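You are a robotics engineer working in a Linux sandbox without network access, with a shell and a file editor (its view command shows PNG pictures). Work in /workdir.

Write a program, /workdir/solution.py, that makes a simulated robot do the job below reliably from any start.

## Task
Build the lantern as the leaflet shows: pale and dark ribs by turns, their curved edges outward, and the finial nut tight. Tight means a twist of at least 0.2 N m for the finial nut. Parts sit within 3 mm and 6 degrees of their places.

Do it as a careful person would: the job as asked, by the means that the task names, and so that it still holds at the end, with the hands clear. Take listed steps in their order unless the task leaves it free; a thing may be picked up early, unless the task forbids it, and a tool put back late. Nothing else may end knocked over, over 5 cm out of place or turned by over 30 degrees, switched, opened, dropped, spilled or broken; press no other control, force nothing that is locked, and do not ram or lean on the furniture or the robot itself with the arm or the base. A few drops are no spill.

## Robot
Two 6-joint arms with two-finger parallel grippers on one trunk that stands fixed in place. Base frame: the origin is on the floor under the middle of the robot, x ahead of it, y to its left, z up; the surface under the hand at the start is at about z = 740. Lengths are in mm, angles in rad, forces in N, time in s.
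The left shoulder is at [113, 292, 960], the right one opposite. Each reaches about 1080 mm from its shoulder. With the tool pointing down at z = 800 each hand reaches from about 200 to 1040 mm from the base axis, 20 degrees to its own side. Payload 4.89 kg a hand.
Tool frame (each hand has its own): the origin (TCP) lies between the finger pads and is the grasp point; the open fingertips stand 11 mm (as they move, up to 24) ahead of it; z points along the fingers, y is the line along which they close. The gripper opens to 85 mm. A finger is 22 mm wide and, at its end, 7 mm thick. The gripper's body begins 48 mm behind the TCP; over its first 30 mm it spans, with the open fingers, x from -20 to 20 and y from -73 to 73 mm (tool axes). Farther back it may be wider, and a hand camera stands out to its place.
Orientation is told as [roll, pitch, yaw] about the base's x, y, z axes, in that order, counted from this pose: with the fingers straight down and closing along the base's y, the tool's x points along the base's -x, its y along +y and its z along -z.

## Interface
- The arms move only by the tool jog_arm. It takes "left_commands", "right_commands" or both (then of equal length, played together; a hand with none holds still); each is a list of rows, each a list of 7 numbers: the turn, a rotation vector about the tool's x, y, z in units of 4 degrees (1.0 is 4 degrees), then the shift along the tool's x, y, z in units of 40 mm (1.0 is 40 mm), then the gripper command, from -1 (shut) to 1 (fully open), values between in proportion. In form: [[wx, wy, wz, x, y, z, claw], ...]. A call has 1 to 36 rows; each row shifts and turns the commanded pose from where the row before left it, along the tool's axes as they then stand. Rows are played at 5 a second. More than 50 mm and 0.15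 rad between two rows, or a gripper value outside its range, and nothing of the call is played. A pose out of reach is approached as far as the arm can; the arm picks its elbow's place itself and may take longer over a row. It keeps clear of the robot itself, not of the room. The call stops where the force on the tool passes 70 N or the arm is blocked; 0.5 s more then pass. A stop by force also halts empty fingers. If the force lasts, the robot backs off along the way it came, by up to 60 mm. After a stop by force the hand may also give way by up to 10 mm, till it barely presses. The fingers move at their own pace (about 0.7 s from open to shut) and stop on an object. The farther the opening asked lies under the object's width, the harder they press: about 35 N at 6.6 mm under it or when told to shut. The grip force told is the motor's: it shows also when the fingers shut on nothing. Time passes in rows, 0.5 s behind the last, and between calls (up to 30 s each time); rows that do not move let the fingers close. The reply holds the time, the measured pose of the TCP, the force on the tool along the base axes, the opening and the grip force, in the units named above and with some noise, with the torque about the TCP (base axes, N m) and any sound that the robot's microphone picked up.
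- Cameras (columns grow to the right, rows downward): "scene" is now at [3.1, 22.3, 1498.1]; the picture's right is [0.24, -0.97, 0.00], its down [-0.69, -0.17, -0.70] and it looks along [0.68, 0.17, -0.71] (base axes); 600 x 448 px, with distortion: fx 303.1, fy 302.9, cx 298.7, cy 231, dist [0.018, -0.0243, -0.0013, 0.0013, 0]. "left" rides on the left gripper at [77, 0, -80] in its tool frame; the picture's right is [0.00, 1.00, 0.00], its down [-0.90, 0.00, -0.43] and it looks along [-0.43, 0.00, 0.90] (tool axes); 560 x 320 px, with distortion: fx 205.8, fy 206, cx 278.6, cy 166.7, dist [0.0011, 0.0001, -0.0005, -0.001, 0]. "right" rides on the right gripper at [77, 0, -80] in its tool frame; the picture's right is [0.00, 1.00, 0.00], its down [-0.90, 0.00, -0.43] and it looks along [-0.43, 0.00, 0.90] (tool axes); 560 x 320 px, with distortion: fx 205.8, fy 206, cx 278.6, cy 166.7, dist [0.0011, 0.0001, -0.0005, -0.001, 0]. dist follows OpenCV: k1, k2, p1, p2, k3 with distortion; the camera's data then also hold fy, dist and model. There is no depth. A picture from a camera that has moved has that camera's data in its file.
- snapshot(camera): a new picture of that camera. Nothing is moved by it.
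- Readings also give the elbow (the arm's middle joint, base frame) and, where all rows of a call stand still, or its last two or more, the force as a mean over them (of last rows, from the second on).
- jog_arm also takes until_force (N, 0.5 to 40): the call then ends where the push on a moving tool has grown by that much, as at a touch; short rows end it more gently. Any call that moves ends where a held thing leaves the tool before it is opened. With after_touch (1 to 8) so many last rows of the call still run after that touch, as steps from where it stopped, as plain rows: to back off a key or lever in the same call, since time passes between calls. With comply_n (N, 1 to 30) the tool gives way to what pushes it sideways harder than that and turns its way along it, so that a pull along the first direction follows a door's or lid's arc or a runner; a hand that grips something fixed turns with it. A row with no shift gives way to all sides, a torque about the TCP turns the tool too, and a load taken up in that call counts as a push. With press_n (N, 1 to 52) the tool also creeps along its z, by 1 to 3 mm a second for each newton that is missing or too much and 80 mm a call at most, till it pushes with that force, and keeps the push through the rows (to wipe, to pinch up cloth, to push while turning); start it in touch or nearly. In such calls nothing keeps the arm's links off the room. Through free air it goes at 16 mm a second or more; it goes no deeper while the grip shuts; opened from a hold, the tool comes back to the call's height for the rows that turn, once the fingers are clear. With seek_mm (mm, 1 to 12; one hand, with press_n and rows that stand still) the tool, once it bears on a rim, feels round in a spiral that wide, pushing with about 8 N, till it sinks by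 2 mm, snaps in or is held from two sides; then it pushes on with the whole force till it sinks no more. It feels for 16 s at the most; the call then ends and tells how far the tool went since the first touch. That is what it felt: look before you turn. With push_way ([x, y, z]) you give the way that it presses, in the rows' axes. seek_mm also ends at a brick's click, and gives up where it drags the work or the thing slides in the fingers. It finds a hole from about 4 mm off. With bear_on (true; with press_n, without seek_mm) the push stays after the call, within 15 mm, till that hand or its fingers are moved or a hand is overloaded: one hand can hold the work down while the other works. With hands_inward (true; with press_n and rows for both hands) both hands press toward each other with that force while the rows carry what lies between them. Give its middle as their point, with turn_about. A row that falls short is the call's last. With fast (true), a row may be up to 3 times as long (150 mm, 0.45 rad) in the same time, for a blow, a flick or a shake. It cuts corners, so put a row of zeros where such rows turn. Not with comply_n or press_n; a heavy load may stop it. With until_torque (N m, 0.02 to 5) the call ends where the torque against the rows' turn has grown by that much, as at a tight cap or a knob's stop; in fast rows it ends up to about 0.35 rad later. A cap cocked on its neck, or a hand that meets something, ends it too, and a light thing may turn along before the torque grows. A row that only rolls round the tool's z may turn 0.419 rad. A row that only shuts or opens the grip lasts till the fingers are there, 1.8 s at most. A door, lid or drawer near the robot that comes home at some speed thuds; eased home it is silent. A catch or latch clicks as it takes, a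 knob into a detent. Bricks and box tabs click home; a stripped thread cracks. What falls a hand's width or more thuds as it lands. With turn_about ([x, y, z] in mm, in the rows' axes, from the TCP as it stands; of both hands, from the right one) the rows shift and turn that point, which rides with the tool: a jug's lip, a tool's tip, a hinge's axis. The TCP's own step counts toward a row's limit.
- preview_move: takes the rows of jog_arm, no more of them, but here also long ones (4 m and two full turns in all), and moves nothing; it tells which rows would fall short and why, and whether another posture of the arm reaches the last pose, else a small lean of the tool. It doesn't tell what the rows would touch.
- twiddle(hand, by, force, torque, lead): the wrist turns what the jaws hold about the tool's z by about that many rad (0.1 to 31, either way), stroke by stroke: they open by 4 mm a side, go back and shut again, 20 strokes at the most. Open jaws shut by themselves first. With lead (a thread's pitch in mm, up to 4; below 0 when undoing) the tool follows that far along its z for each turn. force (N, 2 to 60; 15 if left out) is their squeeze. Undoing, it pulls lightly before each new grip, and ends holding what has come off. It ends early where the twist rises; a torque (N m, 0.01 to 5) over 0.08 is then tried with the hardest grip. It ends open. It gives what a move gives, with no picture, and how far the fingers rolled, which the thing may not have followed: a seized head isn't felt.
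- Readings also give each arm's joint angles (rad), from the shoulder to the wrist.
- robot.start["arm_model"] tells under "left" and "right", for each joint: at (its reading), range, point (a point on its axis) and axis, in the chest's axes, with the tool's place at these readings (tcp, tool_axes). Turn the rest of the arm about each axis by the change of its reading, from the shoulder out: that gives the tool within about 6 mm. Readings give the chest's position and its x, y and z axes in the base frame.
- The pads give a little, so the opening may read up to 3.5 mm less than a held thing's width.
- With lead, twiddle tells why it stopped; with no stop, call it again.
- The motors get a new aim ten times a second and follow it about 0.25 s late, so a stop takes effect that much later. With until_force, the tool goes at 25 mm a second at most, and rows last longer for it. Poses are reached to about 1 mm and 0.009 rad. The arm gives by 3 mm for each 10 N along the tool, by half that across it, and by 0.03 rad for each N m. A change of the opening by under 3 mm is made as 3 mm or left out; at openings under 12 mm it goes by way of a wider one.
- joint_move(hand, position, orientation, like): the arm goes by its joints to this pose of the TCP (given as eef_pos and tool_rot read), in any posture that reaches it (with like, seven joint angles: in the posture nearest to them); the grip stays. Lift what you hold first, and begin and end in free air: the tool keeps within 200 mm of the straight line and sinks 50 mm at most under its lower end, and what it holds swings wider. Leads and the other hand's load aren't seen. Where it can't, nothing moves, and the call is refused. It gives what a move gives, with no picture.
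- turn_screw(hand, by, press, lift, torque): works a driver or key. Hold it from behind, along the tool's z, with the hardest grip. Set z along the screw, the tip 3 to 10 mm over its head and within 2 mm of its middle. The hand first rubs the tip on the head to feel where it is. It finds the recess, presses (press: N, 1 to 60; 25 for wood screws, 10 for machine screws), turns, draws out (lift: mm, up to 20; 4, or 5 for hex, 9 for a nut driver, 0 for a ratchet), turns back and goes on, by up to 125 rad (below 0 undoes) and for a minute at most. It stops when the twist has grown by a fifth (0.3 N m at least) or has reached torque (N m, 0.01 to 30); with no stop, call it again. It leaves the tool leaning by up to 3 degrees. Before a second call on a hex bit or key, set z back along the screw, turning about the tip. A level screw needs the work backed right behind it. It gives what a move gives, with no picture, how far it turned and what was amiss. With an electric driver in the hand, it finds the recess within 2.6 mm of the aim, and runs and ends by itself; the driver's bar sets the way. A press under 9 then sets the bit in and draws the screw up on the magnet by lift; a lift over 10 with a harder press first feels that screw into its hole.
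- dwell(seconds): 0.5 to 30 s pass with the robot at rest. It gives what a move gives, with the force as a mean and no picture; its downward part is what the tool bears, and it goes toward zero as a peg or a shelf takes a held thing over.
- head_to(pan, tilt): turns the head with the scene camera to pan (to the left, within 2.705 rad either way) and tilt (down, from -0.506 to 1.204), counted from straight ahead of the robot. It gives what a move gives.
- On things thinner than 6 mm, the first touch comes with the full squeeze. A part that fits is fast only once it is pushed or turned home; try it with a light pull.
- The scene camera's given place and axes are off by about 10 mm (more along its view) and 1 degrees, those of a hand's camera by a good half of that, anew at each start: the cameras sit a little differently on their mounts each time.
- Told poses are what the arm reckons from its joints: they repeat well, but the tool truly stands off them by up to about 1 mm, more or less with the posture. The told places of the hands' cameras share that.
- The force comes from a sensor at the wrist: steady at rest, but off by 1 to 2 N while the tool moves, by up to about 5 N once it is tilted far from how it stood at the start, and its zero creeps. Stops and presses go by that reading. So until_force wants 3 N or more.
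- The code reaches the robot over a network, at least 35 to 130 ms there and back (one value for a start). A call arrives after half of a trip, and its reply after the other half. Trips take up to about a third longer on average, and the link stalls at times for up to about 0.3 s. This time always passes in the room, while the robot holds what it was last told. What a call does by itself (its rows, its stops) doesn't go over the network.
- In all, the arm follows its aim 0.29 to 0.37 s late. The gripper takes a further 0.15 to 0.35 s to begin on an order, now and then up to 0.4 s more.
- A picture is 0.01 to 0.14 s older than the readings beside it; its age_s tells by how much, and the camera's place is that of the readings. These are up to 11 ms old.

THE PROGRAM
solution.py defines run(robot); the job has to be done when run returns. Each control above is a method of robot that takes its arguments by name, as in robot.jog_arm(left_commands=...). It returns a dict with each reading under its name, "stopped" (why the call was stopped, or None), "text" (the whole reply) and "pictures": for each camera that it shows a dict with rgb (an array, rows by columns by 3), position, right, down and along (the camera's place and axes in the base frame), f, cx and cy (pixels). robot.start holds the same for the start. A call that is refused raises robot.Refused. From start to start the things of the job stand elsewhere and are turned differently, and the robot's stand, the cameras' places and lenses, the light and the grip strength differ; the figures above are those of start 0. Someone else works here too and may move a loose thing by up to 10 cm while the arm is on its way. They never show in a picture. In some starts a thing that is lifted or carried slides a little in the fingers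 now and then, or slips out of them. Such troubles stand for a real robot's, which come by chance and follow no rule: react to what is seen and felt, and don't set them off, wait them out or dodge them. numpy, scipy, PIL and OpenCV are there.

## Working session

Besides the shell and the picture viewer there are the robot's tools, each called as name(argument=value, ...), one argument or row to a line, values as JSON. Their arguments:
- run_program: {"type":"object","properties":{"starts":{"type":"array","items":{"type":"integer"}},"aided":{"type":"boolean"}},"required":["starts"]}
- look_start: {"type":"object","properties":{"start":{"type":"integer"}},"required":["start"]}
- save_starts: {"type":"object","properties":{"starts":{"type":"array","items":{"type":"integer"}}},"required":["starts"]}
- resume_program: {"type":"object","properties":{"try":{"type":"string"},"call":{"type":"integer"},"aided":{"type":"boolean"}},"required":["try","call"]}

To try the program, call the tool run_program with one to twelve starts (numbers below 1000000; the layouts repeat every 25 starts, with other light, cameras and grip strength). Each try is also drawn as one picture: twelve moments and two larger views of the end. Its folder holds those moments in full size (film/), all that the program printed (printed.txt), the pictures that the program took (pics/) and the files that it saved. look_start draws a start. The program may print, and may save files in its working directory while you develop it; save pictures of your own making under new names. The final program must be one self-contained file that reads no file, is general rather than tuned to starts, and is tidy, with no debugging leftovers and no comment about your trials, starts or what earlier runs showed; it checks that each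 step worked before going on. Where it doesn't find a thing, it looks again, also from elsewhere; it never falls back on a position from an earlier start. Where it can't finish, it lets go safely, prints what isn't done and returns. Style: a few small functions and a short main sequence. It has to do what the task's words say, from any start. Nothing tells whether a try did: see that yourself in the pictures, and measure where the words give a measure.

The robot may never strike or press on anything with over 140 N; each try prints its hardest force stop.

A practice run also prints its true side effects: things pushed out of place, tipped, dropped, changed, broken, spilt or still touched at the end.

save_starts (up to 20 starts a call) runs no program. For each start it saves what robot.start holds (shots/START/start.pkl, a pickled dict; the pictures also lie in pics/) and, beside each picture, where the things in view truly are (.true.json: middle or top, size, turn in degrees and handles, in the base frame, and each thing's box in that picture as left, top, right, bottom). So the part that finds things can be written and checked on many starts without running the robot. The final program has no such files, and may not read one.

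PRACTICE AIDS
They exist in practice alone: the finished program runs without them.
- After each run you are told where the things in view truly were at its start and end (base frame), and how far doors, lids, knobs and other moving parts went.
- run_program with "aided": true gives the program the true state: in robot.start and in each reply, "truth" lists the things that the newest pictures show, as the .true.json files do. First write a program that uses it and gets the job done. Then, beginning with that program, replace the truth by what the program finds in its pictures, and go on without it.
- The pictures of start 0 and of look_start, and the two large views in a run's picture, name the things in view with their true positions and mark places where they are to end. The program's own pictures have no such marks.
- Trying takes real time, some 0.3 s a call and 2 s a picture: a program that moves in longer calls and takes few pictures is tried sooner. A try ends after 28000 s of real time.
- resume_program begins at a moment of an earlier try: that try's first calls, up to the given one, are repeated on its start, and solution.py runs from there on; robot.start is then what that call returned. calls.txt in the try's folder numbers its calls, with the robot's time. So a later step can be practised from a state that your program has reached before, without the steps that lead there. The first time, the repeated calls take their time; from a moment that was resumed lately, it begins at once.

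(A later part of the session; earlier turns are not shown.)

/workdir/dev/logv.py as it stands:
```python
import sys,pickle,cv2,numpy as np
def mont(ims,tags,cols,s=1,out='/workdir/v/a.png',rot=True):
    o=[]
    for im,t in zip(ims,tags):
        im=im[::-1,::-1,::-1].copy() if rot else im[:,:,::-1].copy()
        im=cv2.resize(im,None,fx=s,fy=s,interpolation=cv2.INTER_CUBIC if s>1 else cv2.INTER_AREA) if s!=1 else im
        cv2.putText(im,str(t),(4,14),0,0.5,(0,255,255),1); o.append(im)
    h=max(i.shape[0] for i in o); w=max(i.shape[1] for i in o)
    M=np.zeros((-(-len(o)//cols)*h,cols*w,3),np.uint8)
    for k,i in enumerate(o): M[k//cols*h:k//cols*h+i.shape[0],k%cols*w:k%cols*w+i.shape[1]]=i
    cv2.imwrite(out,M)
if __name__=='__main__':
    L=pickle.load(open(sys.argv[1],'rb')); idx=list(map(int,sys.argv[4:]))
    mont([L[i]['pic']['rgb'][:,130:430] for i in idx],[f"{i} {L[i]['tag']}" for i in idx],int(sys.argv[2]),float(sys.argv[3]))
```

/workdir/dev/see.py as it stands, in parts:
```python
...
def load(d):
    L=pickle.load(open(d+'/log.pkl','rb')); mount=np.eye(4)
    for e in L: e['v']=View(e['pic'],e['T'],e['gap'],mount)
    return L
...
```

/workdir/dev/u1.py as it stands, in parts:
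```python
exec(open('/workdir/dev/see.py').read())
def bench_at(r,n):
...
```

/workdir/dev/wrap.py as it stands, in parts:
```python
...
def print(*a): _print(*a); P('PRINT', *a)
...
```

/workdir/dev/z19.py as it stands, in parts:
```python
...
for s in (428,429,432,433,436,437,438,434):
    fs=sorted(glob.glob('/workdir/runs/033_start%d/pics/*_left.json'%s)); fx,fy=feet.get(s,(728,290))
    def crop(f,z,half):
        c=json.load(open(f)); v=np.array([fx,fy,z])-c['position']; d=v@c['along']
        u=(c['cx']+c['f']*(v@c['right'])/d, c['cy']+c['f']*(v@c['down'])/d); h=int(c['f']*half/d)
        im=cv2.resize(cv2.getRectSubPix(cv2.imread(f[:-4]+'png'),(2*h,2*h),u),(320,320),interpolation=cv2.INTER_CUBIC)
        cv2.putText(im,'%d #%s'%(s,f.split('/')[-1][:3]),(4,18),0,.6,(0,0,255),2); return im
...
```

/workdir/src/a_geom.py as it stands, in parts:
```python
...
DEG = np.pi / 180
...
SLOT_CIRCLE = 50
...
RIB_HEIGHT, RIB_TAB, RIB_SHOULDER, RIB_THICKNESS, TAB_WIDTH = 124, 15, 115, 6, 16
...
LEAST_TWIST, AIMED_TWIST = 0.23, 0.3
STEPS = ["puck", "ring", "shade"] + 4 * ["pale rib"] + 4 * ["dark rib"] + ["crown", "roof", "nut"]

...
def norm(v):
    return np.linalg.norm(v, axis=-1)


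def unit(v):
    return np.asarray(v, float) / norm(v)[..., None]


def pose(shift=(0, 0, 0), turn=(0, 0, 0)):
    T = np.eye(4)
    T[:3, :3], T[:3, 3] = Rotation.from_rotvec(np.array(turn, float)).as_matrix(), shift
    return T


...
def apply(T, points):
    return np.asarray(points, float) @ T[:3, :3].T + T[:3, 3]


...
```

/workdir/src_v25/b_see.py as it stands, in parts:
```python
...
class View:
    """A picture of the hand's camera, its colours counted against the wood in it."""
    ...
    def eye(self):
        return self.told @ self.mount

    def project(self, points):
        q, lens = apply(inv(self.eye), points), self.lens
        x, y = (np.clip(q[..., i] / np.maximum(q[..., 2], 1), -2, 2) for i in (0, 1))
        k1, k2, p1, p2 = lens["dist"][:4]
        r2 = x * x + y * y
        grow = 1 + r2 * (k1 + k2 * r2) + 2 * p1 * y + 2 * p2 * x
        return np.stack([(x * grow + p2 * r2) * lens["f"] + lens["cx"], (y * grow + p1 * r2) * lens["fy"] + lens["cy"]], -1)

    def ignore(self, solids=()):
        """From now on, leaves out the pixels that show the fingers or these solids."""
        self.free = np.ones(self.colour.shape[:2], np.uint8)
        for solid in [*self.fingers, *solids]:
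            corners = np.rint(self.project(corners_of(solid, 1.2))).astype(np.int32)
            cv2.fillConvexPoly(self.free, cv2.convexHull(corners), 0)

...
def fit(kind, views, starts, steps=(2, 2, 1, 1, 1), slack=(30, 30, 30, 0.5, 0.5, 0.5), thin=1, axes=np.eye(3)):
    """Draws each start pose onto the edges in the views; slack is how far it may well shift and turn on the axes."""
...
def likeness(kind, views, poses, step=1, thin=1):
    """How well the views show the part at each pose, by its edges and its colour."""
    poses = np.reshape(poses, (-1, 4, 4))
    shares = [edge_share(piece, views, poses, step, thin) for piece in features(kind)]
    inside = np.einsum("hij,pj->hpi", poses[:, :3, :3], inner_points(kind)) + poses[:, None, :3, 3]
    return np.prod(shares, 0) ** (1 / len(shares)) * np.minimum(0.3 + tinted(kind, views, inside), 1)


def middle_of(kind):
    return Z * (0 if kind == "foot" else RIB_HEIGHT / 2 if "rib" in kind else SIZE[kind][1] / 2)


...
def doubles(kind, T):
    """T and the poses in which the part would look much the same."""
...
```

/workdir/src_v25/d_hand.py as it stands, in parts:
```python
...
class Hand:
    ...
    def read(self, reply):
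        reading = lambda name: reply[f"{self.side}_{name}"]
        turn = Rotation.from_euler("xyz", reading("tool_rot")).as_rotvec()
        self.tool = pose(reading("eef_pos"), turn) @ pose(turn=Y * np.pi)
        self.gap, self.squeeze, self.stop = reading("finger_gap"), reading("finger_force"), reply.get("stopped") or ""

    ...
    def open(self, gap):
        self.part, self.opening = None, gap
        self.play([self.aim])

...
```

View /workdir/v/z2.png

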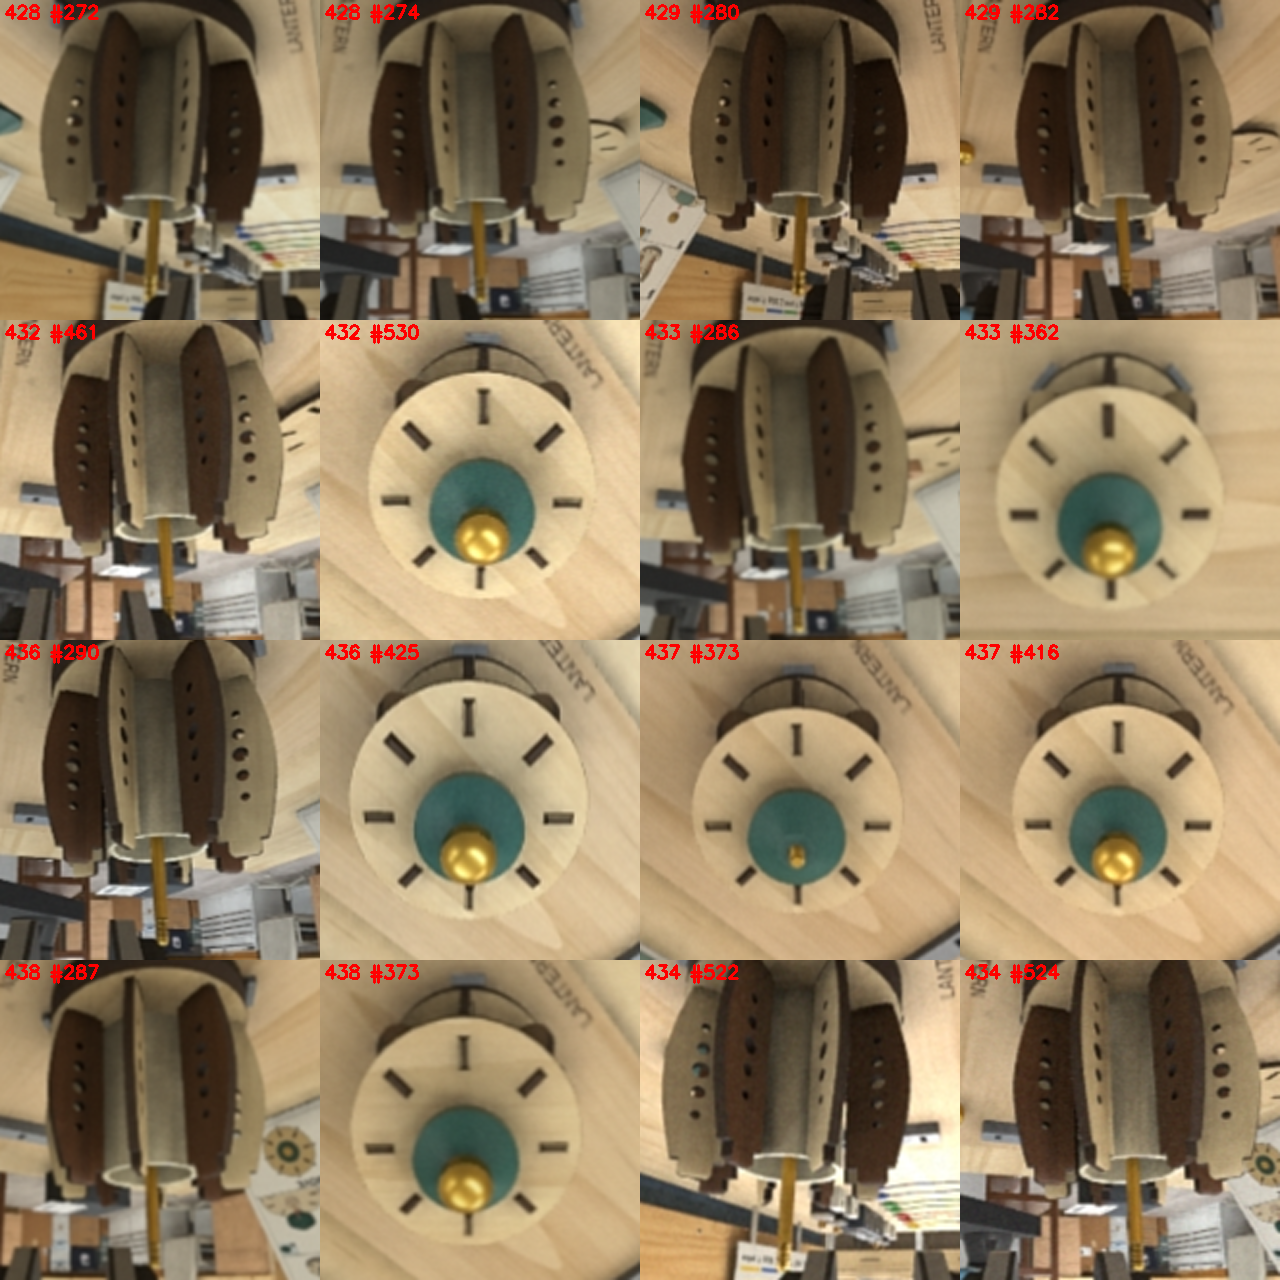

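```bash
cd /workdir; cat > dev/z20.py <<'E'
exec(open('/workdir/dev/see.py').read())
import json
# true foot (x, y, turn off -135) from the end lists; the ribs left out of each list
cases={428:((728,290,0),[0]),429:((728,289,1),[45]),432:((763,255,0),[45]),433:((728,360,0),[0]),436:((728,360,0),[0,45]),437:((728,291,0),[45]),438:((764,325,0),[45])}
tiles=[]
for s,((fx,fy,dt),angles) in cases.items():
    fs=sorted(glob.glob('/workdir/runs/033_start%d/pics/*_left.json'%s))
    for a in angles:
        kind='pale rib' if a==0 else 'dark rib'
        T=pose([fx,fy,776],Z*(a+dt)*DEG)@pose([SLOT_CIRCLE,0,-RIB_TAB]); best=(0,)
        for f in fs:
            c=json.load(open(f)); d=apply(T,middle_of(kind))-c['position']
            if norm(d)>330 or unit(d)@c['along']<.9: continue
            c['rgb']=cv2.imread(f[:-4]+'png')[...,::-1].copy()
            v=View(c,pose([0,0,-5000]),0,np.eye(4)); v.fingers=[]; v.ignore()
            fits=[fit(kind,[v],D,(3,2,2,1,1),(4,4,4,.01,.01,.01))[0] for D in doubles(kind,T)]
            sc=likeness(kind,[v],fits)
            if sc.max()>best[0]: best=(sc.max(),sc,f,v,c['rgb'],fits[0])
        _,sc,f,v,rgb,F=best; print(s,kind,f[-13:],'as seated / three wrong ways round:',sc.round(2))
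        u=v.project(apply(F,middle_of(kind))); im=cv2.resize(cv2.getRectSubPix(rgb[...,::-1].copy(),(160,160),tuple(map(float,u))),(320,320),interpolation=cv2.INTER_CUBIC)
        cv2.circle(im,(160,160),3,(0,255,0),-1); cv2.putText(im,'%d %s'%(s,kind),(4,18),0,.6,(0,0,255),2); tiles.append(im)
cv2.imwrite('/workdir/v/z3.png',np.vstack([np.hstack(tiles[i:i+4]) for i in (0,4)]))
E
cd dev; python3 z20.py
```

```text
428 pale rib 171_left.json as seated / three wrong ways round: [0.59 0.59 0.38 0.38]
429 dark rib 282_left.json as seated / three wrong ways round: [0.52 0.5  0.36 0.35]
432 dark rib 461_left.json as seated / three wrong ways round: [0.54 0.53 0.32 0.35]
433 pale rib 183_left.json as seated / three wrong ways round: [0.57 0.55 0.35 0.35]
436 pale rib 189_left.json as seated / three wrong ways round: [0.59 0.56 0.36 0.35]
436 dark rib 231_left.json as seated / three wrong ways round: [0.52 0.49 0.24 0.25]
437 dark rib 268_left.json as seated / three wrong ways round: [0.4  0.42 0.27 0.26]
438 dark rib 225_left.json as seated / three wrong ways round: [0.57 0.56 0.32 0.34]
```

View /workdir/v/z3.png

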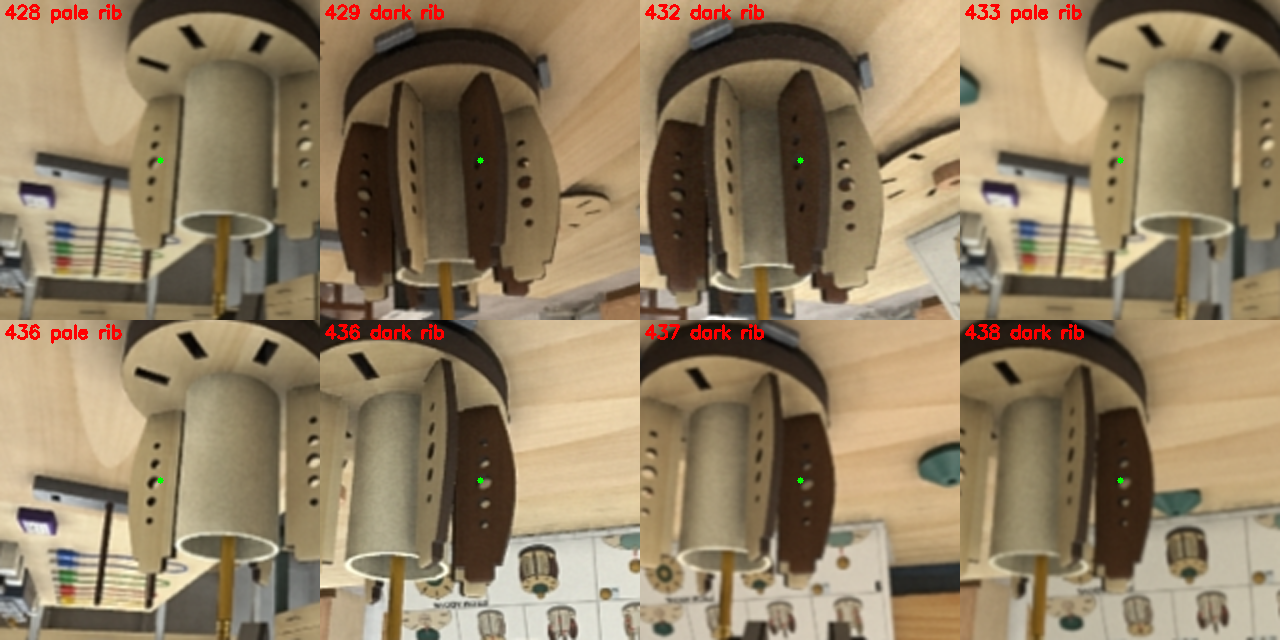

